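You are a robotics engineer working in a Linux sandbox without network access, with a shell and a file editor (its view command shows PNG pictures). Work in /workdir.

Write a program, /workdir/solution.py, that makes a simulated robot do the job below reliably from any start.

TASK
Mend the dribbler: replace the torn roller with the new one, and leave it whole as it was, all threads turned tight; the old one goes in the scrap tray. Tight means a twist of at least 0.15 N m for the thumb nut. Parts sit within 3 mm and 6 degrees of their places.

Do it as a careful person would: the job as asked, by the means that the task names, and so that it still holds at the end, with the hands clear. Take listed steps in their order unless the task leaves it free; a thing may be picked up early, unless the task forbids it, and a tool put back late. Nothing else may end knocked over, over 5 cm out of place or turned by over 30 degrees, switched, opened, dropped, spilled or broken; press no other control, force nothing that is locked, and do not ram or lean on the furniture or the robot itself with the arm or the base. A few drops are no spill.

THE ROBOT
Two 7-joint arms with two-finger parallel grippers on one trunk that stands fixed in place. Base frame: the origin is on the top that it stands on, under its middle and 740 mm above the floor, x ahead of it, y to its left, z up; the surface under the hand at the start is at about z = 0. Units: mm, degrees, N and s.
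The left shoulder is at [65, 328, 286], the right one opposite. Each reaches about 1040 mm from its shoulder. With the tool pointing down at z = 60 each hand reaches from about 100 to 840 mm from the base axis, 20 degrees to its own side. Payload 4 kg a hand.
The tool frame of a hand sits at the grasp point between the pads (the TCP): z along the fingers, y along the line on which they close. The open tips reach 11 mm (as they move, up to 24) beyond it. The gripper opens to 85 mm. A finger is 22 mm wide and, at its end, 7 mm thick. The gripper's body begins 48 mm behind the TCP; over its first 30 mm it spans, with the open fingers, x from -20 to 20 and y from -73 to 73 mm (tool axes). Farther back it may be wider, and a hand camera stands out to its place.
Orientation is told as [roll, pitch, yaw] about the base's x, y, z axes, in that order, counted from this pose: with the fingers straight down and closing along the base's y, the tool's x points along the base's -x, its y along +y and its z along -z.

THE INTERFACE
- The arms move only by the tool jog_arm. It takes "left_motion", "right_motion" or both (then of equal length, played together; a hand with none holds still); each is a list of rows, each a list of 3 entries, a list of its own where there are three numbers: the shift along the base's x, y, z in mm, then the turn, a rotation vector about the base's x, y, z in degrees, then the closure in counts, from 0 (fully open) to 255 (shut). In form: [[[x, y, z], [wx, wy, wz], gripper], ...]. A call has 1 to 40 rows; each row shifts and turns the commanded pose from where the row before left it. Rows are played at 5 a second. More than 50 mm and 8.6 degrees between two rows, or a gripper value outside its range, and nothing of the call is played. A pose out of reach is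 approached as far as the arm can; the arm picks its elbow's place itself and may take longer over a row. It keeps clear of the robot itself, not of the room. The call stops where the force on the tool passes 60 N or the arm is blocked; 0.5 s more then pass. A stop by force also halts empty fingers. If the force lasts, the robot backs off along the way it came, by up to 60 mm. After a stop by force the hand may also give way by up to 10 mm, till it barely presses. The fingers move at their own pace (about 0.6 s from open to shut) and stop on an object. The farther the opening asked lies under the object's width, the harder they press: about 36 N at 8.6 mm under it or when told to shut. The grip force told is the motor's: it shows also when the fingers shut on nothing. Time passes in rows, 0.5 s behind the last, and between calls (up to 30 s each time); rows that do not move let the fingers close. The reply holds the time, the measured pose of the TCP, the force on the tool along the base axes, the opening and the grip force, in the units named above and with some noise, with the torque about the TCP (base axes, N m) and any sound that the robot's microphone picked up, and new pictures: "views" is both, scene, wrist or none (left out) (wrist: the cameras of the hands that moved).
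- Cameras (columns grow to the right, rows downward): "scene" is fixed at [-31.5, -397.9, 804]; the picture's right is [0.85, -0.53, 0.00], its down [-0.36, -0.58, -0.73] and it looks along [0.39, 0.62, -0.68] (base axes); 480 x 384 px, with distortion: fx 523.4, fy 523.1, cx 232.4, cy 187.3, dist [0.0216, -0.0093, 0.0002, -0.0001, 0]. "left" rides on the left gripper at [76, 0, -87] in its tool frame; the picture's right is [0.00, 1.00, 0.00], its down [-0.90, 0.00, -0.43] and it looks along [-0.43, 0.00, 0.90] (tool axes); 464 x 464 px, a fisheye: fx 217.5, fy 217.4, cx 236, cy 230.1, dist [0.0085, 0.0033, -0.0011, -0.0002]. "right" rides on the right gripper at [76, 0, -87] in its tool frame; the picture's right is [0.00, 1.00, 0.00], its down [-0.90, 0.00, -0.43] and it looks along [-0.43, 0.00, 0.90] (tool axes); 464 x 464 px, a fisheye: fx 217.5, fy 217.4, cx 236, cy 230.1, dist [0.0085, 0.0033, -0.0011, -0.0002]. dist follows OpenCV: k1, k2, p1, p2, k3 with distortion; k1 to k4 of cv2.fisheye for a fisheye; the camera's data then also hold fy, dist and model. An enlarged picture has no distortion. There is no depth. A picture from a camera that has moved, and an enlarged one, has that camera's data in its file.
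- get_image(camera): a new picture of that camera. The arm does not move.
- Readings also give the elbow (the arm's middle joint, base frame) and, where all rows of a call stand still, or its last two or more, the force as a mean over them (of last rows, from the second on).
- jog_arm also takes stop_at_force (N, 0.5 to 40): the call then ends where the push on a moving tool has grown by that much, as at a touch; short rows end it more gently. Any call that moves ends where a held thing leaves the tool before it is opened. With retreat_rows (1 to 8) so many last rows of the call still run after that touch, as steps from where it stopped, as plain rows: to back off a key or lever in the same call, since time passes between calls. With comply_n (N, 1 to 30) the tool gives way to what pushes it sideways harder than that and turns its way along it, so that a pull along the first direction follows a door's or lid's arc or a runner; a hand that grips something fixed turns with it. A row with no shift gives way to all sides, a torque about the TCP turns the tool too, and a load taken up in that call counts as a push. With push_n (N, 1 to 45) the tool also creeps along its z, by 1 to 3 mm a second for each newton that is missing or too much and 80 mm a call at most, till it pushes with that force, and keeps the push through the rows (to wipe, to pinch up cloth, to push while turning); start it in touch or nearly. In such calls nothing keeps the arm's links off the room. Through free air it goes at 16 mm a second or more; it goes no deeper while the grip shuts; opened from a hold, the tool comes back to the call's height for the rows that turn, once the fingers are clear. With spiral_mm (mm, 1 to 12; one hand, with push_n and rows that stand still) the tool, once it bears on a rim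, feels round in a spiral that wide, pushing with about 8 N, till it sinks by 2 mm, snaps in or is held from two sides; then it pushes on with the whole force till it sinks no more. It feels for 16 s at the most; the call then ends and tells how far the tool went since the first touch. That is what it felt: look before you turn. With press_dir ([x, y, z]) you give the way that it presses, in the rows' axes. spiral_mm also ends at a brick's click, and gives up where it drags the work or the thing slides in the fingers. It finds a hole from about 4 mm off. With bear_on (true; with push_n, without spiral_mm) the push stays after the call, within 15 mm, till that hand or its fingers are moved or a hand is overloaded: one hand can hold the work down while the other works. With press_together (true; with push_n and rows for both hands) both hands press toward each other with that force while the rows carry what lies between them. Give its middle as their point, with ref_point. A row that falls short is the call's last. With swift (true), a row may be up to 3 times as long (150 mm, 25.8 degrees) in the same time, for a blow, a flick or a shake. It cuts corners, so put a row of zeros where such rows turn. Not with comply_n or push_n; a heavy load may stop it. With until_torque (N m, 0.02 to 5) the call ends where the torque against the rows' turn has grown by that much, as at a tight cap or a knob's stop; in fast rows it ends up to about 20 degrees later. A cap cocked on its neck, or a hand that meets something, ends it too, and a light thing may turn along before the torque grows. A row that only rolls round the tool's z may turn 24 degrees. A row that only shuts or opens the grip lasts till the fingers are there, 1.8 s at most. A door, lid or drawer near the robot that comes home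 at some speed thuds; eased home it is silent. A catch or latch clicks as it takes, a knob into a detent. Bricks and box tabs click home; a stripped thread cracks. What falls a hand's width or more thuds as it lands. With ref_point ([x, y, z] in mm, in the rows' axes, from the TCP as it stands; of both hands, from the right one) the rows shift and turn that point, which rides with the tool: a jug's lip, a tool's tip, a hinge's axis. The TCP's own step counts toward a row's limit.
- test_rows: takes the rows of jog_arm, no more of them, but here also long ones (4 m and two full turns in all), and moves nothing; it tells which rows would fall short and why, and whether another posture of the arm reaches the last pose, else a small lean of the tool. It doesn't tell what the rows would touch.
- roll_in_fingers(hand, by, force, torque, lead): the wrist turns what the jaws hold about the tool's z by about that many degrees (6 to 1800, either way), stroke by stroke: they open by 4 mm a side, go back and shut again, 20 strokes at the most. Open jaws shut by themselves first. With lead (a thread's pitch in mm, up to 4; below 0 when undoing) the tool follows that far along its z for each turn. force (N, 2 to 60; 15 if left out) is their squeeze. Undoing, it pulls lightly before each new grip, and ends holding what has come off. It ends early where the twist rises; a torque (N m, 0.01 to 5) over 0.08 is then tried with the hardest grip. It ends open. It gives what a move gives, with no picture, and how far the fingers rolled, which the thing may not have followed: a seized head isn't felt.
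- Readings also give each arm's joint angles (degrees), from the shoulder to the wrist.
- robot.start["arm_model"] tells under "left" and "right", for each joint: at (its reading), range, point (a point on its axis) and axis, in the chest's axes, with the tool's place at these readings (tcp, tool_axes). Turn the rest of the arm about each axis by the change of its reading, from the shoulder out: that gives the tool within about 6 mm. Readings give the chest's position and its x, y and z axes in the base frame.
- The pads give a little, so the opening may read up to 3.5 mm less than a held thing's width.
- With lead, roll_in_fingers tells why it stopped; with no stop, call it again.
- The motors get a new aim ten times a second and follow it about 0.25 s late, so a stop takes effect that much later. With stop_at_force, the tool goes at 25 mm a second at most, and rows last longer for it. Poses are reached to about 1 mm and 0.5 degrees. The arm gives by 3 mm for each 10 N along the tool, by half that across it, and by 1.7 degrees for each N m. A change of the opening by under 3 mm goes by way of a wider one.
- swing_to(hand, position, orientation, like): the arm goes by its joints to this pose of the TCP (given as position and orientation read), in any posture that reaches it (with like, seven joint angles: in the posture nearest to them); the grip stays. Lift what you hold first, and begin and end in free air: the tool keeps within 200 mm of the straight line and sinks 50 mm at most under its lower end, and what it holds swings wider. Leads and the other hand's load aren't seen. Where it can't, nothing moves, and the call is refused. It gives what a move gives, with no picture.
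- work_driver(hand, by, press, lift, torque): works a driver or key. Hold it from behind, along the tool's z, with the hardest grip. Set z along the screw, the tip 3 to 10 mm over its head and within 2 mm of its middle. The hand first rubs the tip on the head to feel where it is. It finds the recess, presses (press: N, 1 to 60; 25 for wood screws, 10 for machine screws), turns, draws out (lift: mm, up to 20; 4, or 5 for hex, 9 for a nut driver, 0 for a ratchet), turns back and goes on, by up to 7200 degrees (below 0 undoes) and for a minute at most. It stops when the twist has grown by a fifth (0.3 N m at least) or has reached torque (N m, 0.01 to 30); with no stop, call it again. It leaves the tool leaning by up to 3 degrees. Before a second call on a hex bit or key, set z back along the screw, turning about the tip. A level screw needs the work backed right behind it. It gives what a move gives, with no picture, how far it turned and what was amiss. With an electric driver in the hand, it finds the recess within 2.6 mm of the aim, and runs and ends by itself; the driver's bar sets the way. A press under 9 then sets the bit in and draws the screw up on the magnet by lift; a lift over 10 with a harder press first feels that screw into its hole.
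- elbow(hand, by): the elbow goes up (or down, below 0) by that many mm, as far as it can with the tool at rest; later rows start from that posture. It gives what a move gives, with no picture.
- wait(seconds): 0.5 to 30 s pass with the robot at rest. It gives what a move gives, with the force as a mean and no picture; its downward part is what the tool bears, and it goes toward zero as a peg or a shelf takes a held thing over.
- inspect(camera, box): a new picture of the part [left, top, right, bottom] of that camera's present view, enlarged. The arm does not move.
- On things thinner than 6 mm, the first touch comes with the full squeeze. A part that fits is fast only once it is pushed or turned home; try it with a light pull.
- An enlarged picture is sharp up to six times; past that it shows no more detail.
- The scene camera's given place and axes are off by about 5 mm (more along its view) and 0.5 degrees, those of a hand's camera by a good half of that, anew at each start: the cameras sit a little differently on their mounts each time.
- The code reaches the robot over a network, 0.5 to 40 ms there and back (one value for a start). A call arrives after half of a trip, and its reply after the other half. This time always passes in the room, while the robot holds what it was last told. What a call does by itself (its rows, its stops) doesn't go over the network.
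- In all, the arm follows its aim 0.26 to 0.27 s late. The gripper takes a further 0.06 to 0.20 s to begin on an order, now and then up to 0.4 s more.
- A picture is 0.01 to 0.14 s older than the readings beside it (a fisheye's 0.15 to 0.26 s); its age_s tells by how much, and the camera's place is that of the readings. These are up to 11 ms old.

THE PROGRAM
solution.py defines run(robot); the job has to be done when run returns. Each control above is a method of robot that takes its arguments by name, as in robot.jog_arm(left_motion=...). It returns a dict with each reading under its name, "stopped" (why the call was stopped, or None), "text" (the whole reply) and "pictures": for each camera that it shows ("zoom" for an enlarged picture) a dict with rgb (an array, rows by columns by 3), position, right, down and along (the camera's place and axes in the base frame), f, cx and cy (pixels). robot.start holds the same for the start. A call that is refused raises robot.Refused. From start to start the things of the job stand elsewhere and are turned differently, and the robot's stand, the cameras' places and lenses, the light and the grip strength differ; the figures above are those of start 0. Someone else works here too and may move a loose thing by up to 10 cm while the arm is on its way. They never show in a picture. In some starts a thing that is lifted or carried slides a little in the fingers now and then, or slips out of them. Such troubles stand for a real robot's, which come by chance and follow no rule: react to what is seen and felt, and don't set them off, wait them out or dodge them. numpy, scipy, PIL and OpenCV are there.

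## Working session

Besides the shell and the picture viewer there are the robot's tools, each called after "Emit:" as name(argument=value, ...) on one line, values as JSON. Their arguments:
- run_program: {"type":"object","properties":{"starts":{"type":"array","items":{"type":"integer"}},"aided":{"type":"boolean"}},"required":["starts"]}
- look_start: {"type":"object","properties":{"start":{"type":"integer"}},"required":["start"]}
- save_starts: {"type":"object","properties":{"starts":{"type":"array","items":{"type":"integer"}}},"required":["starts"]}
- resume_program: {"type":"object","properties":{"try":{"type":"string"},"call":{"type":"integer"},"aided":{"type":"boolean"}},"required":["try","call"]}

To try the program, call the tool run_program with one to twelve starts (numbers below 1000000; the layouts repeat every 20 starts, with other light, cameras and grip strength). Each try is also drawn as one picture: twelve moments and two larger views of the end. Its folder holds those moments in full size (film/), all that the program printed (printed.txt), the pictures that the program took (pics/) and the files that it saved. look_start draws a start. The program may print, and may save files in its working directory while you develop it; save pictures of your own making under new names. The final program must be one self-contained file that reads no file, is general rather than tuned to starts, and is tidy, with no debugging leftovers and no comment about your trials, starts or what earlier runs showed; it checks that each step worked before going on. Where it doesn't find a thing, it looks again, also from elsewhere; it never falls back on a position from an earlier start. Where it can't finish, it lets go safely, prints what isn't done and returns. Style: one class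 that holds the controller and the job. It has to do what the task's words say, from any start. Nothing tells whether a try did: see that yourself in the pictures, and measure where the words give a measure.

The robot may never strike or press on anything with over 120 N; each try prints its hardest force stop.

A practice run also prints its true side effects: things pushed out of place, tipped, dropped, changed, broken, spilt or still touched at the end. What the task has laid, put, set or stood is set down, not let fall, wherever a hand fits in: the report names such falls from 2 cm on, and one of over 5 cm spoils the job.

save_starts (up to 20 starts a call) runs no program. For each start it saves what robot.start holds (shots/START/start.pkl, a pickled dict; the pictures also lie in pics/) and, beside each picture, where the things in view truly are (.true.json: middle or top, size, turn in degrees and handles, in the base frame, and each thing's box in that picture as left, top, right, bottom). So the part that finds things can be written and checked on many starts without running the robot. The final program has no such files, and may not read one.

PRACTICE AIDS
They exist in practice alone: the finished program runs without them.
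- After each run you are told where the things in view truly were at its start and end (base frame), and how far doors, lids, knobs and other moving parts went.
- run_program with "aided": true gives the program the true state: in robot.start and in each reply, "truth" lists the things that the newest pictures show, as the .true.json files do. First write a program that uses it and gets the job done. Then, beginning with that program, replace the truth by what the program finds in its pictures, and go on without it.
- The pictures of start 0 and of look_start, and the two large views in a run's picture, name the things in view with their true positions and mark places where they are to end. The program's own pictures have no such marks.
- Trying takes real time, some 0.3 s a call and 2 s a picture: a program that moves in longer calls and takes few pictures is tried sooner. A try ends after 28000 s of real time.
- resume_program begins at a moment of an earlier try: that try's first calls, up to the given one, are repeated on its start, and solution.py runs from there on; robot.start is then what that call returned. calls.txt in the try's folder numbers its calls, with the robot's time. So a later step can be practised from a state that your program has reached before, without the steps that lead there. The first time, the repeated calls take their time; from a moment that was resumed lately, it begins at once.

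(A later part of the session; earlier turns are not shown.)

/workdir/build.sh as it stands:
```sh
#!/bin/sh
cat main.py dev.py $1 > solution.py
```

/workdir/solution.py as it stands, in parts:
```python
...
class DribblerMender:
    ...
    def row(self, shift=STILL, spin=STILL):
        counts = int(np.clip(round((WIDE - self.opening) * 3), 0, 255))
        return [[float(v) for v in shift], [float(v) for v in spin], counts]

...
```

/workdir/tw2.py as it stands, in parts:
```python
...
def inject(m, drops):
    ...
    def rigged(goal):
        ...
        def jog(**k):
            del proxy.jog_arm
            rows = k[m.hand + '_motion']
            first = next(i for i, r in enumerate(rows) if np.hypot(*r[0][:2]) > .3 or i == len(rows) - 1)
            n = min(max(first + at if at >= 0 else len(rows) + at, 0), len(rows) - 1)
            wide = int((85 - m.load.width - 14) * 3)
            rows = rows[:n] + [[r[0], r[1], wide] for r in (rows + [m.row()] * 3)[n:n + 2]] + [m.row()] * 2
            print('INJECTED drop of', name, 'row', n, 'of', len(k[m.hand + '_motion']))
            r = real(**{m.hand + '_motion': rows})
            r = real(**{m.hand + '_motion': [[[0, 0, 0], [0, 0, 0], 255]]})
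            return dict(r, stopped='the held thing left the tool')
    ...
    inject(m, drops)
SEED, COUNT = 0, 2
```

```bash
cd /workdir && sed -n 480,940p main.py
```

```text
    border = GRID[view.table & ndimage.binary_dilation(view.seen & ~view.table)][:, :2] - near[:2, 3]
    close = border[norm(border, axis=1) < 300]
    votes = np.array([np.histogram(close @ level(yaw=yaw)[:2, 0], np.arange(40, 305, 5))[0] for yaw in range(360)])
    yaw, depth = np.unravel_index(votes.argmax(), votes.shape)
    if votes.max() < 35:
        return None
    pose = level(*near[:2, 3], 0, yaw) @ level(42.5 + 5 * depth)
    local = apply(inv(pose), np.column_stack([border + near[:2, 3], np.zeros(len(border))]))
    along = np.sort(local[abs(local[:, 0]) < 6, 1])
    run = max(np.split(along, np.flatnonzero(np.diff(along) > 110) + 1), key=len)
    return SimpleNamespace(pose=pose, span=(run[0] - 6, run[-1] + 6))


# ---------------------------------------------------------------- the loose parts

def part(name, outlines, bounds, **measures):
    """width: between the pads; opening: to take it; hold: the TCP's height over its origin;
    room: the bare table that it needs round it."""
    return SimpleNamespace(name=name, outlines=outlines, bounds=bounds, **measures)


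ROLLER = dict(bounds=box(-53, 53, -9, 9, -9, 9), width=18, opening=32, hold=17, room=78)
NEW_ROLLER = part('new roller', rubber_outlines(gleaming_orange, orange), **ROLLER)
TORN_ROLLER = part('torn roller', rubber_outlines(grey, grey), **ROLLER)
NUT = part('thumb nut', [NUT_OUTLINE, BORE_OUTLINE], box(-12, 12, -12, 12, 0, 14),
           width=24, opening=36, hold=27.5, room=55)
BRIDGE = part('bridge', [BRIDGE_OUTLINE], box(-23, 23, -54, 54, 0, 25),
              width=30, opening=46, hold=35, room=88)
ROLLER_REVERSED = level(sum(RUBBER), 0, 0, 180)     # the same rubber with the gear at its other end
NUT_REVERSED = level(z=18) @ pitched(180)           # the same knurl with the boss on its other side
NUT_ON_RIM = level(z=12) @ pitched(90) @ level(z=-9)


def sightings(view, item):
    """Where the view shows something like this part, if it lay on the table."""
    c = view.c
    if item is NEW_ROLLER:
        return [p @ level(-np.mean(RUBBER)) for p in patches(view, orange(c) > .5, 9, (48, 95), (9, 30))]
    if item is TORN_ROLLER:
        body = ndimage.binary_opening(grey(c) > .5, iterations=2)
        return [p @ level(-np.mean(RUBBER)) for p in patches(view, body, 9, (60, 105), (11, 28), 10)]
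    if item is BRIDGE:
        return [p @ level(z=-9, yaw=90) for p in patches(view, blue(c) > .6, 9, (88, 145), (36, 72))]
    masks = ~view.bare, ndimage.binary_closing(brass(c) > .5)
    return [p @ level(z=-9) for mask in masks for p in patches(view, mask, 9, (19, 42), (11, 38))
            if gleaming_brass(colours(view.cam, apply(p, ring(5, 0)))).mean() > .25]


def guesses_from(eye, item, sighting):
    """The poses that a part may have, the likeliest first, if it was sighted so from this eye."""
    sight = eye - sighting[:3, 3]
    poses = [level(*sight * rise / sight[2]) @ sighting for rise in (0, 14, 30, 46, 60)]
    if item is NUT:
        return poses + [pose @ level(yaw=yaw) @ NUT_ON_RIM for pose in poses[:2] for yaw in range(0, 180, 30)]
    slopes = [frame(axes=turn(axis * angle)) for axis in np.eye(3)[int(item is not BRIDGE):2] for angle in (35, -35)]
    return poses + [pose @ slope for pose in poses[1:4:2] for slope in slopes]


def fit_part(cams, item, guess):
    """The pose of a part that lies near the guess in all these pictures, and how well it fits."""
    spread = [8, 8, 6, .5, .5, 15] if item is NUT else [8, 8, 6, 5, 5, 8]
    pose, quality = best_fit(cams, guess, item.outlines, spread)
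    if item is NUT:
        fits = [fit_pose(cams, pose @ way_up, item.outlines, spread) for way_up in (np.eye(4), NUT_REVERSED)]
        pose, quality = max(fits, key=lambda found: found[1])
    if item is BRIDGE and not holes_ahead(cams[-1], pose, 12):
        pose = pose @ level(yaw=180)
    if item in (NEW_ROLLER, TORN_ROLLER):
        if sum(gear_ahead(cam, pose) for cam in cams) < 0:
            pose = pose @ ROLLER_REVERSED
        pose, quality = fit_pose(cams, pose, item.outlines[:2], spread, reaches=(20, 12, 6, 3))
        pose = unrolled(pose, UP)
    return pose, quality


def grasps(item, pose):
    """The tool poses in which a part that lies so can be taken, each with a cost.

    A nut that has toppled is taken with the hand leaning back, so that leaning forward rights it.
    """
    if item is BRIDGE:
        return [(0, pose @ level(z=item.hold, yaw=yaw) @ DOWN) for yaw in (0, 180)]
    if item is not NUT:
        return [(abs(shift) / 5 + 2 * (abs(shift) > 9) + abs(lean) / 6 + rise,
                 pose @ frame((shift, 0, 0), turn([lean, 0, 0])) @ level(z=item.hold + rise, yaw=yaw) @ DOWN)
                for shift in (0, 7, -7, 15, -15, 23, -23) for lean in (0, 8, -8, 16, -16, 26, -26)
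                for rise in (0, 2.5) for yaw in (0, 180)]
    middle, (x, y, z) = apply(pose, [0, 0, 9]), pose[:3, 2]
    yaws = range(0, 360, 15) if abs(z) > .9 else [np.degrees(np.arctan2(-y, -x)) + yaw for yaw in (0, 180)]
    leans = [(0, 0)] if z > .9 else [(0, LEANS[0]), (8, LEANS[0] / 2), (16, 0)]
    inset = level(-6, 0, -21.5) if z < -.9 else level(z=9 - item.hold)
    poses = [(cost + abs(shift) / 2, level(*middle, yaw) @ pitched(lean) @ DOWN @ level(shift) @ inset)
             for yaw in yaws for cost, lean in leans for shift in (0, 6, -6)]
    return [(cost + 18 * (grasp[:3, 0] @ pose[:3, 2] < -.6), grasp) for cost, grasp in poses]


def crowding(heights):
    """A function that tells how near a set of points comes to what stands on the table."""
    widened = [cv2.dilate(heights.astype(np.float32), cv2.getStructuringElement(cv2.MORPH_ELLIPSE, (size, size)))
               for size in (7, 5, 3, 1)]

    def cost(points):
        where = cells(points)
        hits = np.array([np.sum(points[:, 2] < wide[where] + .8) for wide in widened])
        return (hits > 0) @ [1, 2, 6, 25] + hits[-1] / 5
    return cost


def required(found, name):
    if found is None:
        raise LookupError(f'the {name} is not to be seen')
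    return found


class DribblerMender:
    """Moves the arms and does the job.

    A LookupError means that a part is not where it should be, and the step is tried again;
    a RuntimeError ends the job.
    """

    def __init__(self, robot):
        self.robot = robot
        self.reply = robot.start
        self.hand = self.worker = self.helper = None
        self.aim = self.opening = None          # what the moving hand was last told
        self.mounts, self.aside = {}, {}        # for each hand, its camera's pose on it and where it waits
        self.load = self.held = None            # the part in the hand, and its pose in the tool frame
        self.slack = 0.                         # how much lower the part may hang, if that pose is in doubt
        self.dribbler = self.leaflet = self.view = None
        self.clutter = np.full(GRID.shape[:2], 32.)
        self.covered = True                     # whether the bridge is on
        self.roller_out = False                 # whether the torn roller has left its seat
        self.studs = [SimpleNamespace(seat=None, has_nut=True) for _ in NUT_SEATS]
        self.bad_places, self.false_leads, self.failed_grasps = [], [], []

    # ------------------------------------------------------------ readings and motion

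    def reading(self, name):
        return self.reply[f'{self.hand}_{name}']

    def tool(self):
        axes = Rotation.from_euler('xyz', self.reading('orientation'), degrees=True).as_matrix()
        return frame(self.reading('position'), axes) @ DOWN

    def use(self, hand):
        """Makes this hand the one that moves and looks."""
        self.hand, self.opening = hand, WIDE
        self.aim = self.tool()
        self.mounts.setdefault(hand, inv(self.aim) @ given_pose(self.robot.start['pictures'][hand]))

    def shoulder(self, hand=None):
        joint = self.robot.start['arm_model'][hand or self.hand]['point'][1]
        return level(*(np.array(self.robot.start['chest position']) + joint))

    def bearing(self, pose):
        x, y = pose[:2, 3] - self.shoulder()[:2, 3]
        return np.degrees(np.arctan2(y, x))

    def posture(self, goal):
        """The wrist's distance from the shoulder, its bend and its roll at the goal, with the elbow at its highest."""
        line = apply(goal, [0, 0, -WRIST]) - self.shoulder()[:3, 3]
        span = norm(line)
        drop = np.arccos(np.clip((span ** 2 + FOREARM ** 2 - UPPER_ARM ** 2) / (2 * span * FOREARM), -1, 1))
        slope = max(np.arcsin(line[2] / span) - drop, -1.5)
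        outward = np.r_[line[:2] / norm(line[:2]), 0]
        x, y, z = (outward * np.cos(slope) + UP * np.sin(slope)) @ goal[:3, :3]
        bend = np.arctan2((outward * np.sin(slope) - UP * np.cos(slope)) @ goal[:3, 2], z)
        return SimpleNamespace(span=span, bend=np.degrees(bend), roll=np.degrees(np.arctan2(y, x)))

    def last_joint(self):
        """The last joint's angle, counted anticlockwise from above for either arm."""
        arm = self.robot.start['arm_model'][self.hand]
        return -np.sign(np.dot(arm['axis'][6], arm['tool_axes'][2])) * self.reading('joint angles')[6]

    def wrist(self, goal=None):
        """The last joint's angle, now or at the goal, if the elbow were at its highest.

        It is zero where the tool's x axis points away from the shoulder.
        """
        joint = self.last_joint()
        now = joint + wrap(self.posture(self.aim).roll - joint)
        if goal is None:
            return now
        then = self.posture(goal).roll
        return then + 360 * np.sign(now) if abs(then) > 172 and then * now < 0 else then

    def upright(self, place, wrist):
        """The tool pointing down at this place, with the last joint at this angle."""
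        return level(*place, self.bearing(frame(place)) + wrist - 180) @ DOWN

    def stretch(self, goal):
        """A cost that grows as the goal takes the arm too far out or in, or the wrist too straight or bent."""
        arm = self.posture(goal)
        return (max(arm.span - 705, 255 - arm.span, 0) + max(arm.bend - 105, 15 - arm.bend, 0)) / 5

    def strain(self, goal):
        """The stretch, and a cost that grows as the goal takes the last joint far, or towards its stops."""
        wrist = self.wrist(goal)
        return self.stretch(goal) + max(abs(wrist) - 140, 0) / 20 + abs(wrist - self.wrist()) / 250

    def row(self, shift=STILL, spin=STILL):
        counts = int(np.clip(round((WIDE - self.opening) * 3), 0, 255))
        return [[float(v) for v in shift], [float(v) for v in spin], counts]

    def way_to(self, goal, step=35., spin=0.):
        """Poses straight from the aim to the goal, turning about the vertical the way that is nearest to `spin`."""
        yaw = [np.degrees(np.arctan2(-pose[0, 1], pose[1, 1])) for pose in (self.aim, goal)]
        lean = [turn_vector((level(yaw=-y) @ pose @ DOWN)[:3, :3]) for y, pose in zip(yaw, (self.aim, goal))]
        spin += wrap(yaw[1] - yaw[0] - spin)
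        shift = goal[:3, 3] - self.aim[:3, 3]
        count = int(max(1, np.ceil(norm(shift) / step), np.ceil(np.hypot(spin, norm(lean[1] - lean[0])) / 8)))
        return [level(*self.aim[:3, 3] + shift * t, yaw[0] + spin * t)
                @ frame(axes=turn(lean[0] + (lean[1] - lean[0]) * t)) @ DOWN for t in np.linspace(0, 1, count + 1)]

    def roomy_way_to(self, goal, step):
        """The same, turning the way that the wrist has room for."""
        return self.way_to(goal, step, self.wrist(goal) - self.wrist() + wrap(self.bearing(goal) - self.bearing(self.aim)))

    def rows_along(self, way):
        return [self.row(b[:3, 3] - a[:3, 3], turn_vector(b[:3, :3] @ a[:3, :3].T)) for a, b in zip(way, way[1:])]

    def rolling(self, angle):
        count = int(np.ceil(abs(angle) / 20.01))
        return [self.row(spin=UP * angle / count) for _ in range(count)]

    def play(self, rows, **options):
        """Plays the rows and keeps track of the commanded pose. Tells whether they were stopped."""
        for first in range(0, len(rows), 40):
            batch = rows[first:first + 40]
            self.reply = self.robot.jog_arm(**{f'{self.hand}_motion': batch}, **options)
            for shift, spin, _ in batch:
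                self.aim = nudged(self.aim, np.r_[shift, spin])
            if self.reply['stopped'] or 'push_n' in options:
                self.aim = self.tool()
                break
        if self.load and self.reading('gripper_width') < self.load.width - 6:
            lost, self.load, self.slack = self.load, None, 0.
            raise LookupError(f'the {lost.name} slipped out of the fingers')
        return bool(self.reply['stopped'])

    def settle(self, tolerance=8.):
        """Draws the aim a little towards the pose that is read in free air; tells whether the two agree."""
        tool = self.tool()
        miss = np.r_[tool[:3, 3] - self.aim[:3, 3], turn_vector(tool[:3, :3] @ self.aim[:3, :3].T)]
        there = norm(miss[:3]) < tolerance and norm(miss[3:]) < tolerance / 2
        self.aim = nudged(self.aim, miss * .2) if there else tool
        return there

    def follow(self, way):
        """Moves through free air along these poses, and makes up for what it falls short by."""
        goal = way[-1]
        for tolerance in (4, 4, 8):
            if self.play(self.rows_along(way) + [self.row()]) and 'left the tool' not in self.reply['stopped']:
                break
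            if self.settle(tolerance) and norm(self.aim[:3, 3] - goal[:3, 3]) < tolerance:
                return
            way = self.way_to(goal, 20)
        raise LookupError(f'the hand did not get to {goal[:3, 3].round()}')

    def move(self, goal, step=35.):
        self.follow(self.way_to(goal, step))

    def feel_to(self, goal, step=1.5, force=3.):
        """Moves gently towards the goal. Tells whether something was touched on the way."""
        return self.play(self.rows_along(self.way_to(goal, step)), stop_at_force=force)

    def set_fingers(self, opening):
        self.opening = opening
        if opening > SHUT:
            self.load, self.slack = None, 0.
        self.play([self.row()])

    def grips_width(self, item):
        return -5 < self.reading('gripper_width') - item.width < 2.5

    def raise_elbow(self):
        if not self.load and abs(self.wrist() - self.last_joint()) > 25:
            self.reply = self.robot.elbow(hand=self.hand, by=300)

    def glide(self, goal, step=45.):
        """Moves through free air, turning the way that the wrist has room for, and keeps the elbow up."""
        self.raise_elbow()
        self.follow(self.roomy_way_to(goal, step))
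        self.raise_elbow()

    def safe_height(self, start, end):
        """How high the tool must be on a straight way between two poses to pass over all that stands there."""
        way = end[:2, 3] - start[:2, 3]
        share = np.clip((GRID[..., :2] - start[:2, 3]) @ way / max(way @ way, 1e-6), 0, 1)
        distance = norm(GRID[..., :2] - start[:2, 3] - share[..., None] * way, axis=-1)
        heights = self.heights()
        return max(heights[distance < 75].max() + 48, heights[distance < 110].max() - 40)

    def travel(self, goal, opening=None, step=45.):
        """Goes to the goal over whatever stands between. The goal is raised if it is lower than is safe."""
        safe = self.safe_height(self.aim, goal)
        if self.aim[2, 3] < safe - 4:
            self.move(level(z=safe - self.aim[2, 3]) @ self.aim, 25)
        self.opening = opening or self.opening
        self.glide(level(z=max(safe - goal[2, 3], 0)) @ goal, step)

    def carry(self, goal):
        """Takes the load to over the goal, all the way as low as is safe, so that it has not far to fall."""
        way = self.roomy_way_to(goal, 18)
        heights = ndimage.maximum_filter(np.maximum(self.heights(), 26), 7) + 10 + self.slack
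        body = np.vstack([hand_points(self.load.width), apply(self.held, solid(self.load.bounds))])
        swept = np.array([apply(level(z=-pose[2, 3]) @ pose, body) for pose in way])
        lowest = ndimage.maximum_filter1d((heights[cells(swept)] - swept[..., 2]).max(1), 3)
        lowest[0] = max(lowest[0], self.aim[2, 3])
        steps = np.arange(len(way))
        profile = (lowest - 22 * abs(steps - steps[:, None])).max(1)
        way = [level(z=z - pose[2, 3]) @ pose for z, pose in zip(profile, way)]
        self.follow(self.way_to(way[0], 15) + way)

    def stand_aside(self):
        high = level(z=400 - self.aim[2, 3]) @ self.aim
        if not self.stretch(high):
            self.move(high)
        self.travel(self.upright(self.aside[self.hand][:3, 3], np.clip(self.wrist(), -140, 140)), step=25)

    def change_to(self, hand):
        if hand != self.hand:
            self.stand_aside()
            self.use(hand)

    # ------------------------------------------------------------ looking

    def camera(self, picture):
        tint = table_tint(self.robot.start['pictures'][self.hand])
        return camera(picture, self.tool() @ self.mounts[self.hand], tint)

    def look(self):
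        return self.camera(self.robot.get_image(camera=self.hand)['pictures'][self.hand])

    def look_close(self, points):
        """An enlarged picture of these points, taken with the arm at rest, with the fingers masked."""
        self.play([self.row()] * 2)
        whole = self.camera(self.robot.start['pictures'][self.hand])
        px = project(whole, points)
        half = np.clip(np.ptp(px, axis=0).max() / 2 + 14, 45, 150)
        middle = np.clip((px.min(0) + px.max(0)) / 2, half, whole.rgb.shape[0] - half)
        area = [int(v) for v in (*(middle - half), *(middle + half))]
        cam = self.camera(self.robot.inspect(camera=self.hand, box=area)['pictures']['zoom'])
        cam.hidden = np.zeros(cam.rgb.shape[:2], np.uint8)
        for side in (-1, 1):
            finger = finger_points(self.reading('gripper_width') - 1, side, 45)
            fill_hull(cam.hidden, project(cam, apply(self.tool(), finger)))
        return cam

    def note(self, view):
        """Notes what the view shows to stand on the table."""
        self.view = view
        clutter = np.where(view.bare, 0., np.where(wooden(view.c), 12., 32.))
        clutter[shadow(view, apply(self.dribbler, np.vstack([PLATE, box(-25, 25, -58, 58, 0, 72)])))] = 0
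        self.clutter[view.seen] = ndimage.median_filter(clutter, 3)[view.seen]
        return view

    def survey(self, x=40, y=-50, yaw=0):
        """Looks at the table from high over a place in the dribbler's frame."""
        stand = self.dribbler @ level(x, y, 330, yaw) @ DOWN
        self.travel(self.upright(stand[:3, 3], np.clip(self.wrist(stand), -160, 160)), None if self.load else WIDE)
        view = self.note(from_above(self.look(), laden=bool(self.load)))
        if not self.load and (yaw == 0 or self.leaflet is None):
            self.leaflet = spot_leaflet(view, self.dribbler) or self.leaflet
        return view

    def search(self, spot):
        """Surveys the table from one place after another till spot(view) gives something."""
        for stand in ((40, -50, 0), (40, -190, 0), (-30, -50, 180), (-50, 60, 0), (0, -120, -90)):
            found = spot(self.survey(*stand))
            if found is not None:
                return found
        return None

    def look_round(self, spot):
        """Looks four ways from where the hand is, till spot(view) gives something."""
        for wrist in np.copysign(1, self.wrist()) * np.array([135, 45, -45, -135]):
            self.glide(self.upright(self.aim[:3, 3], wrist))
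            found = spot(from_above(self.look()))
            if found is not None:
                return found
        return None

    def inland(self):
        """How far each cell lies inside what is known to be table; beyond that there may be walls."""
        known = [GRID[self.clutter == 0]] + [apply(self.shoulder(hand), ring(130, 0)) for hand in self.mounts]
        if self.leaflet:
            known.append(apply(self.leaflet.pose, box(0, LEAFLET_DEPTH - 40, *self.leaflet.span, 0, 0)))
        return ndimage.distance_transform_edt(footprint(np.vstack(known))) * CELL

    def heights(self):
        """How high things stand on each cell of the table."""
        heights = self.clutter.copy()
        for block in BODY + COVER * self.covered:
            covered = footprint(apply(self.dribbler, block))
            heights[covered] = np.maximum(heights[covered], block[:, 2].max())
        if self.leaflet:
            x, y, _ = np.moveaxis(apply(inv(self.leaflet.pose), GRID), -1, 0)
            under = (x > -3) & (x < LEAFLET_DEPTH) & (y > self.leaflet.span[0]) & (y < self.leaflet.span[1])
            heights[under] = np.minimum((x[under] + 3) * LEAFLET_SLOPE, 268)
        return heights

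    def spot_part(self, view, item, near):
        """Where the view shows such a part, if it lay on the table; of several, the one nearest to `near`."""
        inland = self.inland()
        found = [pose for pose in sightings(view, item) if inland[cells(pose[:3, 3])] > 40]
        for stud in self.studs:
            if item is NUT and stud.has_nut:
                taken = shadow(view, apply(stud.seat, NUT.bounds))
                found = [pose for pose in found if not taken[cells(pose[:3, 3])]]
        doubts = [sum(gap(pose, lead) < 25 for lead in self.false_leads) for pose in found]
        ranked = [(gap(pose, near) + 200 * doubt, pose) for pose, doubt in zip(found, doubts) if doubt < 3]
        return min(ranked, key=lambda entry: entry[0])[1] if ranked else None

    def find(self, item, near):
        """Roughly where a loose part lies. If it is not round the dribbler, both hands look farther afield."""
        def spot(view):
            return self.spot_part(self.note(view), item, near)

        rough = self.search(spot)
        for hand in (self.worker, self.helper):
            if rough is None:
                self.change_to(hand)
                self.stand_aside()
                rough = self.look_round(spot)
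        self.change_to(self.worker)
        return required(rough, item.name)

    def look_down_on(self, item, rough):
        """Spots a part again from as nearly over it as the hand can safely get."""
        reach = away(self.shoulder())
        score = np.where((self.inland() > 150) & (reach > 270) & (reach < 560), -away(rough), -np.inf)
        self.travel(self.upright(peak(score) + 300 * UP, 0), WIDE)
        return required(self.spot_part(self.note(from_above(self.look())), item, rough), item.name)

    def locate(self, item, guesses, over):
        """Looks at a part from two sides, ending at the tool pose `over`, and gives its exact pose."""
        beside = min((over @ level(y=side) for side in (55, -55)),
                     key=lambda pose: max(self.safe_height(pose, pose), 120) + gap(pose, self.dribbler) / 10)
        cams, fits = [], []
        for pose in (beside, over):
            self.travel(pose, item.opening)
            if self.aim[2, 3] > pose[2, 3] + 20:
                self.travel(pose)
            cams.append(self.look_close(np.vstack([apply(guess, item.bounds) for guess in guesses])))
        for guess in guesses:
            fits.append(fit_part(cams, item, guess))
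            if fits[-1][1] > .85:
                break
        pose, quality = max(fits, key=lambda found: found[1])
        if quality < .55:
            raise LookupError(f'the {item.name} is not where it was')
        return pose

    def doubt_load(self):
        self.slack = .8 * np.ptp(self.load.bounds, axis=0).max()

    def measure_load(self):
        """Finds anew how the part lies in the fingers, and lays it aside if that cannot be told."""
        tool, item = self.tool(), self.load
```

```bash
cd /workdir && sed -n 940,1409p main.py
```

```text
        tool, item = self.tool(), self.load
        cam = self.look_close(apply(tool @ self.held, item.bounds))
        pose, quality = best_fit([cam], tool @ self.held, item.outlines, [3, .4, 3, .1, 3, .4], tool[:3, :3])
        if quality > .4:
            self.held, self.slack = inv(tool) @ pose, 0.
        else:
            self.doubt_load()
        if self.slack or not self.lies_square():
            self.park()
            raise LookupError(f'the {item.name} did not lie as it should in the fingers')

    # ------------------------------------------------------------ taking and putting down

    def plan_grasp(self, item, pose, seat):
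        """The tool pose and opening that take the part most squarely, with room for the hand."""
        self.clutter[shadow(self.view, apply(pose, item.bounds))] = 0
        crowded = crowding(np.where(self.inland() > 0, self.heights(), 500))
        plans = []
        for opening in (item.opening, item.opening - 6):
            hand = hand_points(opening)
            for cost, grasp in grasps(item, pose):
                cost += crowded(apply(grasp, hand)) + self.strain(grasp) + (item.opening - opening) / 4
                cost += sum(12 * likeness(grasp, failed) for failed in self.failed_grasps)
                plans.append((cost + (0 if seat is None else self.strain(seat @ inv(pose) @ grasp)), grasp, opening))
        return min(plans, key=lambda plan: plan[0])[1:]

    def take(self, item, pose, grasp):
        """Comes down round a part from over it, shuts the fingers on it and lifts it."""
        opening = self.opening
        self.feel_to(grasp, 5, 4)
        arrived = (abs(apply(inv(grasp), self.tool()[:3, 3])) < [6, 4, 4]).all()
        if arrived:
            self.set_fingers(SHUT)
        if arrived and self.grips_width(item):
            self.load, self.held = item, inv(self.tool()) @ pose
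            self.held[1, 3] = 0
            if item in (NEW_ROLLER, TORN_ROLLER):
                self.held = unrolled(self.held, -UP)
            if not self.feel_to(level(z=25) @ self.aim, 5, 15):
                return
        self.set_fingers(opening)
        self.move(self.aim @ level(z=-30))
        raise LookupError(f'the fingers did not get the {item.name}')

    def pick_up(self, item, rough, seat=None):
        """Locates a part that was spotted and takes it, with a last look just before the hand comes down."""
        self.false_leads.append(rough)
        if gap(rough, frame(self.view.eye)) > 280:
            rough = self.look_down_on(item, rough)
        self.clutter[shadow(self.view, apply(rough, item.bounds * 1.15))] = 0
        grasp, opening = self.plan_grasp(item, rough, seat)
        if not self.inland()[cells(apply(grasp, hand_points(opening)))].all():
            raise LookupError(f'the {item.name} lies too near the edge of the table')
        self.failed_grasps.append(grasp)
        pose = self.locate(item, guesses_from(self.view.eye, item, rough), level(z=80) @ grasp)
        self.false_leads.pop()
        first = self.failed_grasps.pop()
        grasp, opening = self.plan_grasp(item, pose, seat)
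        self.failed_grasps += [first, grasp]
        self.travel(grasp @ level(z=-70), opening)
        self.move(grasp @ level(z=-42))
        cam = self.look_close(apply(pose, item.bounds))
        still, quality = fit_pose([cam], pose, item.outlines, [4, 4, .01, .01, .01, 3])
        if quality < .45 or gap(still, pose) > 4:
            raise LookupError(f'the {item.name} has moved')
        self.take(item, pose, grasp)
        self.failed_grasps.clear()

    def fetch(self, item, near, seat=None):
        """Finds a loose part and picks it up. The other hand brings it back if it has strayed out of reach."""
        rough = self.find(item, near)
        if self.stretch(self.plan_grasp(item, rough, seat)[0]) > 4 or gap(rough, self.aside[self.helper]) < 180:
            self.change_to(self.helper)
            self.pick_up(item, rough)
            self.park()
            raise LookupError(f'the {item.name} had strayed out of reach')
        self.pick_up(item, rough, seat)

    def lies_square(self):
        """Whether the load lies in the fingers so that it can be seated."""
        return self.held[2, 2] < -np.cos(np.radians(8)) and abs(self.held[0, 3]) < 11

    def hold(self, item, seat):
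        """Gets a part squarely into the fingers, if need be by laying it down and taking it anew."""
        for _ in range(4):
            if not self.load:
                self.fetch(item, seat, None if item is NUT else seat)
            if self.lies_square():
                return
            self.park()
        raise LookupError(f'the {item.name} cannot be taken squarely')

    def laying_pose(self):
        """The tool pose that lays the load down at the origin, as nearly upright as the hand can lean."""
        tool = inv(self.held)
        lean = wrap(np.degrees(np.arctan2(tool[2, 0], -tool[2, 2])) - 90) + 90
        tool = frame(axes=turn((np.clip(lean, *LEANS) - lean) * tool[:3, 1])) @ tool
        body = np.vstack([hand_points(self.load.width), apply(self.held, self.load.bounds)])
        return level(0, 0, -apply(tool, body)[:, 2].min(), heading(self.aim) - heading(tool)) @ tool

    def free_place(self):
        """The tool pose that lays the load on bare table near the dribbler, with room for it and for the hand."""
        item, heights = self.load, self.heights()
        clear = ndimage.distance_transform_edt(ndimage.binary_closing(heights == 0)) * CELL
        open_air = ndimage.distance_transform_edt(heights < 80) * CELL
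        cost = away(self.aim) / 40 + np.maximum(item.room - clear, 0) / 4 + np.maximum(135 - open_air, 0) / 10
        for pose, distance in ((self.dribbler, 220), (self.shoulder(self.worker), 600)):
            cost += np.maximum(away(pose) - distance, 0) / 15
        keep_off = [(self.shoulder(self.worker), 290), (level(), 190), (self.aside[self.helper], 260)]
        for pose, distance in keep_off + [(place, 60) for place in self.bad_places]:
            cost += np.maximum(distance + 50 - away(pose), 0) / 40 + np.maximum(distance - away(pose), 0) / 4
        roomy = clear[::5, ::5] > .7 * item.room
        if not roomy.any():
            raise LookupError('there is no free place on the table')
        places = GRID[::5, ::5][roomy]
        crossed = heights[cells(np.linspace(self.aim[:3, 3], places, 24))] > 0
        cost = cost[::5, ::5][roomy] + crossed.mean(0) * away(self.aim)[::5, ::5][roomy] / 20
        flat, crowded, hand = self.laying_pose(), crowding(heights), hand_points(item.opening)
        goals = [(cost[k], level(*places[k], yaw) @ flat) for k in np.argsort(cost)[:80] for yaw in range(0, 360, 45)]

        def awkwardness(goal):
            near_helper = max(250 - gap(goal @ level(z=-WRIST), self.shoulder(self.helper)), 0)
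            return crowded(apply(goal, hand)) + 2 * self.strain(goal) + near_helper / 20
        return min(goals, key=lambda goal: goal[0] + awkwardness(goal[1]))[1]

    def lay(self, goal):
        """Lowers the load till it rests, with the tool at about the goal, and lets go."""
        item = self.load
        self.move(level(z=18 + self.slack) @ goal, 20)
        if not self.feel_to(level(z=-10) @ goal, 2.5) or self.aim[2, 3] > goal[2, 3] + 15 + self.slack:
            self.doubt_load()
            raise LookupError(f'the {item.name} did not come to rest where it should')
        self.clutter[footprint(apply(self.aim @ self.held, item.bounds))] = 32
        self.set_fingers(item.opening)
        self.move(self.aim @ level(z=-45), 15)

    def look_past_load(self, points):
        """An enlarged picture of these points, with the load masked too."""
        cam = self.look_close(points)
        fill_hull(cam.hidden, project(cam, apply(self.tool() @ self.held, self.load.bounds * 1.1)))
        return cam

    def park(self):
        """Lays the load on the bare table."""
        item = self.load
        for _ in range(5):
            goal = self.free_place()
            try:
                self.carry(goal)
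                ground = np.vstack([ring(share * item.room, 0) for share in (.3, .5)]) + goal[:3, 3] * [1, 1, 0]
                cam = self.look_past_load(ground)
                shown = ground[visible(cam, project(cam, ground)[None])[0]]
                if len(shown) == 0 or not_table(colours(cam, shown)).mean() < .25:
                    return self.lay(goal)
            except LookupError:
                if not self.load:
                    raise
            self.bad_places.append(goal)
        raise RuntimeError(f'the {item.name} cannot be put down')

    def clear_away(self, item):
        """Lays a loose part on the table, unless it has already come to lie clear of the dribbler."""
        if not self.load:
            rough = self.find(item, self.dribbler)
            if not footprint(apply(self.dribbler, box(-90, 80, -115, 115, 0, 0)))[cells(rough[:3, 3])]:
                return
            self.pick_up(item, rough)
        self.park()

    def persist(self, step, *arguments):
        """Does a step, and begins it anew if a part turns out not to be where it should."""
        for _ in range(10):
            try:
                if not self.load:
                    self.change_to(self.worker)
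                return step(*arguments)
            except LookupError as trouble:
                print(f'Trying again: {trouble}.')
        raise RuntimeError('the step failed every time')

    # ------------------------------------------------------------ getting ready

    def get_ready(self):
        views = []
        for hand in ('left', 'right'):
            self.use(hand)
            views.append(from_above(self.look()))
        seen = [pose for pose in map(spot_dribbler, views) if pose is not None]
        self.dribbler = seen[-1] if seen else self.seek_dribbler()
        for view in views:
            self.note(view)
        self.aside = {hand: self.waiting_place(hand) for hand in self.mounts}
        right_reaches = gap(self.dribbler, self.shoulder('right')) < 620
        self.worker, self.helper = ('right', 'left') if right_reaches else ('left', 'right')
        self.use(self.helper)

    def seek_dribbler(self):
        """Looks all round with each hand, from higher up."""
        for hand in ('right', 'left'):
            self.use(hand)
            self.move(level(z=400 - self.aim[2, 3]) @ self.aim)
            pose = self.look_round(spot_dribbler)
            if pose is not None:
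                return pose
        raise RuntimeError('the dribbler is not to be seen')

    def waiting_place(self, hand):
        """A place for a hand that is high and away from the work, but well over the table."""
        reach = away(self.shoulder(hand))
        score = np.minimum(self.inland(), 160) * 2 + np.minimum(away(self.dribbler), 360) - reach / 10
        return frame(peak(np.where((reach > 215) & (reach < 450) & (GRID[..., 0] >= 230), score, -np.inf)) + 400 * UP)

    def calibrate(self):
        """Finds the dribbler's exact pose and the camera's on the hand from views all round."""
        self.dribbler = required(self.search(spot_dribbler), 'dribbler')
        cams, sense = [], 1 if self.wrist() > 0 else -1
        for wrist, x, y, z in ((135, 40, -50, 175), (135, 30, 45, 125), (45, 30, -45, 150),
                               (-45, 30, 45, 130), (-45, 40, -50, 175), (-135, 30, 45, 150)):
            self.travel(self.upright(self.dribbler[:3, 3], sense * wrist) @ DOWN @ level(x, y, z) @ DOWN)
            cams.append(self.look_close(apply(self.dribbler, np.vstack([PLATE, *STUDS]))))

        def scene(x):
            pose, slip = self.dribbler @ level(x[0], x[1], 0, x[2]), nudged(np.eye(4), x[3:])
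            moved = [SimpleNamespace(**{**vars(cam), 'pose': cam.pose @ slip}) for cam in cams]
            return [(cam, *item) for cam in moved
                    for item in ((pose, PLATE_OUTLINE), (pose @ BRIDGE_SEAT, BRIDGE_OUTLINE))]

        x, quality = fit(scene, [8, 8, 5, 3, 3, 3, .5, .5, .5])
        if quality < .5:
            raise LookupError('the dribbler does not look as it should')
        self.dribbler = self.dribbler @ level(x[0], x[1], 0, x[2])
        self.mounts[self.hand] = self.mounts[self.hand] @ nudged(np.eye(4), x[3:])
        for stud, seat in zip(self.studs, NUT_SEATS):
            stud.seat = self.dribbler @ seat

    # ------------------------------------------------------------ the thumb nuts

    def straddle(self, stud, rise):
        """Puts the open fingers round a nut that is this high over its seat, with the wrist in the middle."""
        self.travel(self.upright(stud.seat[:3, 3] + 65 * UP, 0), NUT_OPENING)
        if self.feel_to(self.upright(stud.seat[:3, 3] + (rise + NUT.hold + 7) * UP, 0), 5, 4):
            self.move(level(z=30) @ self.aim)
            raise LookupError('something is in the way of the fingers at a thumb nut')

    def regrip(self, stud, rise, wrist):
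        """Lets go of a nut on its stud, rolls the wrist to this angle and takes the nut again."""
        self.opening = NUT_OPENING
        over = self.upright(stud.seat[:3, 3] + (rise + NUT.hold + 7) * UP, self.wrist())
        rows = [self.row()] * 2 + self.rows_along(self.way_to(over)) + self.rolling(wrist - self.wrist())
        if self.play(rows + [self.row(-7 * UP)]) or not self.settle():
            raise LookupError('the fingers met something at a thumb nut')
        self.set_fingers(SHUT)
        stud.has_nut = self.grips_width(NUT)
        if not stud.has_nut:
            self.set_fingers(NUT_OPENING)
            raise LookupError('the thumb nut is not on its stud')

    def comes_off(self):
        """Pulls lightly at the nut in the fingers, and tells whether it follows."""
        before = self.tool()[2, 3]
        self.play([self.row(5 * UP)] + [self.row()] * 3)
        follows = self.tool()[2, 3] - before > 3 and self.reading('mean force')[2] > -3
        self.play([self.row(-5 * UP)])
        return follows

    def unscrew(self, stud):
        """Ends with the nut off its thread, in the fingers."""
        self.straddle(stud, 0)
        for stroke in range(24):
            rise = min(stroke * STROKE_RISE, THREAD_RISE)
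            self.regrip(stud, rise, -SWING)
            self.play(self.rolling(2 * SWING) + [self.row(STROKE_RISE * UP)])
            if rise > THREAD_RISE - 1.5 and self.comes_off() and self.grips_width(NUT):
                self.load, self.held, stud.has_nut = NUT, DOWN @ level(z=-NUT.hold), False
                return
        raise RuntimeError('a thumb nut does not come off')

    def take_nut_off(self, stud):
        if stud.has_nut:
            self.survey()
            self.unscrew(stud)
        self.clear_away(NUT)

    def put_nut_on(self, stud):
        """Lowers a nut over the stud, down to where the thread begins."""
        self.hold(NUT, stud.seat)
        self.measure_load()
        start = stud.seat[:3, 3] + THREAD_RISE * UP
        axes = self.upright(start, np.clip(self.wrist(), -SWING, SWING))[:3, :3]
        goal = frame(start - axes @ self.held[:3, 3], axes)
        self.carry(goal)
        self.move(level(z=14) @ goal, 15)
        self.feel_to(level(z=-4) @ goal)
        if self.aim[2, 3] > goal[2, 3] + 4.5:
            self.play([self.row()] * 5, push_n=8, spiral_mm=4)
        if not -3.5 < self.aim[2, 3] - goal[2, 3] < 4.5:
            self.park()
            raise LookupError('the thumb nut did not go over the stud')
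        self.set_fingers(NUT_OPENING)
        stud.has_nut = True

    def start_thread(self, stud):
        """Turns a nut that lies on its stud till it holds against a pull."""
        self.straddle(stud, THREAD_RISE)
        for _ in range(5):
            self.regrip(stud, THREAD_RISE, SWING)
            self.play([self.row(-2 * UP)] + self.rolling(-2 * SWING), until_torque=.15)
            if not self.comes_off():
                return
        self.set_fingers(NUT_OPENING)
        stud.has_nut = False
        raise LookupError('the thread does not take the thumb nut')

    def bears_twist(self, stud):
        """Turns the nut on in small steps, and tells whether it stands firm against the full twist."""
        self.regrip(stud, 0, 40)
        twists = [0.]
        for _ in range(26):
            self.play(self.rolling(-3) + [self.row()])
            twists.append(self.reading('moment')[2])
            if np.mean(twists[-2:]) > TIGHT:
                return True
        return np.convolve(twists, np.ones(3) / 3).max() > .19

    def nut_is_down(self, stud):
        """Lets go of a nut and feels for its top with the shut fingers."""
        top = frame(apply(stud.seat, [0, 0, NUT.bounds[:, 2].max() + TIP]), self.aim[:3, :3])
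        self.set_fingers(NUT_OPENING)
        self.move(level(z=10) @ top, 15)
        self.set_fingers(SHUT)
        touched = self.feel_to(level(z=-4) @ top)
        rise = self.aim[2, 3] - top[2, 3]
        self.move(level(z=25) @ top, 15)
        return touched and rise < 2

    def screw_on(self, stud):
        if not stud.has_nut:
            self.put_nut_on(stud)
        self.start_thread(stud)
        for stroke in range(1, 20):
            self.regrip(stud, max(THREAD_RISE - stroke * STROKE_RISE, 0), SWING)
            rows = [self.row(-STROKE_RISE * UP)] + self.rolling(-2 * SWING)
            if self.play(rows, until_torque=.15) and self.bears_twist(stud):
                break
        else:
            raise RuntimeError('a thumb nut does not get tight')
        if not self.nut_is_down(stud):
            self.unscrew(stud)
            raise LookupError('the thumb nut jammed on its thread')

    # ------------------------------------------------------------ the bridge and the rollers

    def take_bridge_off(self):
        self.clear_away(BRIDGE)
        self.covered = False

    def take_torn_roller(self):
        """Takes it from its seat or, if the fingers find nothing there, from wherever it lies."""
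        pose = self.dribbler @ ROLLER_SEAT
        grasp = min((pose @ level(z=TORN_ROLLER.hold, yaw=yaw) @ DOWN for yaw in (0, 180)), key=self.strain)
        self.travel(level(z=45) @ grasp, TORN_ROLLER.opening)
        try:
            self.take(TORN_ROLLER, pose, grasp)
        except LookupError:
            self.fetch(TORN_ROLLER, self.dribbler)

    def scrap_torn_roller(self):
        tray = required(self.search(spot_tray), 'scrap tray')
        on_rim = any(reaches_over_rim(pose, tray) for pose in sightings(self.view, TORN_ROLLER))
        if self.load:
            self.measure_load()
        elif self.roller_out and not on_rim and not is_empty(self.view.cam, tray):
            return
        else:
            self.take_torn_roller()
            self.roller_out = True
        goal = min((tray @ level(z=13, yaw=yaw) @ inv(self.held) for yaw in (0, 180)), key=self.strain)
        self.carry(goal)
        cam = self.look_past_load(apply(tray, TRAY))
        exact, quality = fit_pose([cam], tray, [TRAY_OUTLINE], [10, 10, .01, .01, .01, 8])
        if quality < .4:
            raise LookupError('the scrap tray has moved')
        self.lay(exact @ inv(tray) @ goal)
        if is_empty(self.look_close(apply(exact, TRAY)), exact):
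            raise LookupError('the torn roller is not in the scrap tray')

    def bring_over(self, seat, height):
        """Carries the load to this height over its seat, and gives the tool pose that seats it."""
        self.carry(seat @ inv(self.held))
        self.measure_load()
        goal = seat @ inv(self.held)
        self.move(level(z=height) @ goal, 15)
        return goal

    def check_seated(self, item, seat):
        self.move(level(z=30) @ self.aim, 15)
        error = inv(seat) @ self.locate(item, [seat], level(z=25) @ self.aim)
        if norm(error[:3, 3]) > 4.5 or norm(turn_vector(error[:3, :3])) > 4:
            raise LookupError(f'the {item.name} does not sit right')

    def seat_new_roller(self):
        seat = self.dribbler @ ROLLER_SEAT
        self.hold(NEW_ROLLER, seat)
        goal = self.bring_over(seat, 15)
        self.feel_to(level(z=-2.5) @ goal)
        for swing in (1.5, 3):
            if self.aim[2, 3] < goal[2, 3] + 3:
                break
            along = seat[:3, 0] * swing / 8
            wiggle = [self.row(along)] * 8 + [self.row(-along)] * 16 + [self.row(along)] * 8
            self.play([self.row()] * 3 + wiggle, push_n=3)
            self.feel_to(level(z=-2.5) @ goal)
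        if self.aim[2, 3] > goal[2, 3] + 3:
            self.park()
            raise LookupError('the new roller did not go into its seat')
        self.set_fingers(NEW_ROLLER.opening)
        self.check_seated(NEW_ROLLER, seat)

    def seat_bridge(self):
        seat = self.dribbler @ BRIDGE_SEAT
        self.hold(BRIDGE, seat)
        goal = self.bring_over(seat, 28)
        self.feel_to(level(z=-3) @ goal, 2, 4)
        if self.aim[2, 3] > goal[2, 3] + 3:
            self.play([self.row()] * 5, push_n=8, spiral_mm=4)
        if self.aim[2, 3] > goal[2, 3] + 3:
            self.park()
            raise LookupError('the bridge did not go over the studs')
        self.set_fingers(BRIDGE.opening)
        self.check_seated(BRIDGE, seat)
        self.covered = True

    # ------------------------------------------------------------ the job

    def let_go(self):
        """Lays down what the hand still holds, and takes the hand clear."""
        try:
            if self.load:
                self.park()
            self.set_fingers(max(self.opening, NUT_OPENING))
            self.move(level(z=np.clip(250 - self.aim[2, 3], 0, 130)) @ self.aim)
        except (LookupError, RuntimeError, self.robot.Refused) as trouble:
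            print(f'The hand could not be taken clear: {trouble}.')

    def mend(self):
        steps = [
            ('find the dribbler', self.get_ready),
            ('measure where it stands', self.calibrate),
            ('take the first nut off', self.take_nut_off, self.studs[0]),
            ('take the second nut off', self.take_nut_off, self.studs[1]),
            ('take the bridge off', self.take_bridge_off),
            ('put the torn roller in the scrap tray', self.scrap_torn_roller),
            ('seat the new roller', self.seat_new_roller),
            ('put the bridge back', self.seat_bridge),
            ('screw the first nut tight', self.screw_on, self.studs[0]),
            ('screw the second nut tight', self.screw_on, self.studs[1]),
        ]
        for done, (_, *step) in enumerate(steps):
            try:
                self.persist(*step)
            except (RuntimeError, self.robot.Refused) as trouble:
                print(f'Stopped: {trouble}. Not done: {"; ".join(name for name, *_ in steps[done:])}.')
                break
        else:
            print('The dribbler is mended.')
        self.let_go()


def run(robot):
    DribblerMender(robot).mend()
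```

```bash
cd /workdir && python3 - <<'E'
s=open('tw2.py').read()
s=s.replace("+ [m.row()] * 2\n", "+ [[[0, 0, 0], [0, 0, 0], wide]] * 3\n")
s=s.replace("SEED, COUNT = 0, 2","SEED, COUNT = 1, 2")
open('tw2.py','w').write(s)
E
cat tw2.py | sed -n 12,22p; ./build.sh tw2.py; python3 -c "import ast;ast.parse(open('solution.py').read())"
```

```text
            del proxy.jog_arm
            rows = k[m.hand + '_motion']
            first = next(i for i, r in enumerate(rows) if np.hypot(*r[0][:2]) > .3 or i == len(rows) - 1)
            n = min(max(first + at if at >= 0 else len(rows) + at, 0), len(rows) - 1)
            wide = int((85 - m.load.width - 14) * 3)
            rows = rows[:n] + [[r[0], r[1], wide] for r in (rows + [m.row()] * 3)[n:n + 2]] + [[[0, 0, 0], [0, 0, 0], wide]] * 3
            print('INJECTED drop of', name, 'row', n, 'of', len(k[m.hand + '_motion']))
            r = real(**{m.hand + '_motion': rows})
            r = real(**{m.hand + '_motion': [[[0, 0, 0], [0, 0, 0], 255]]})
            return dict(r, stopped='the held thing left the tool')
        proxy.jog_arm = jog
```

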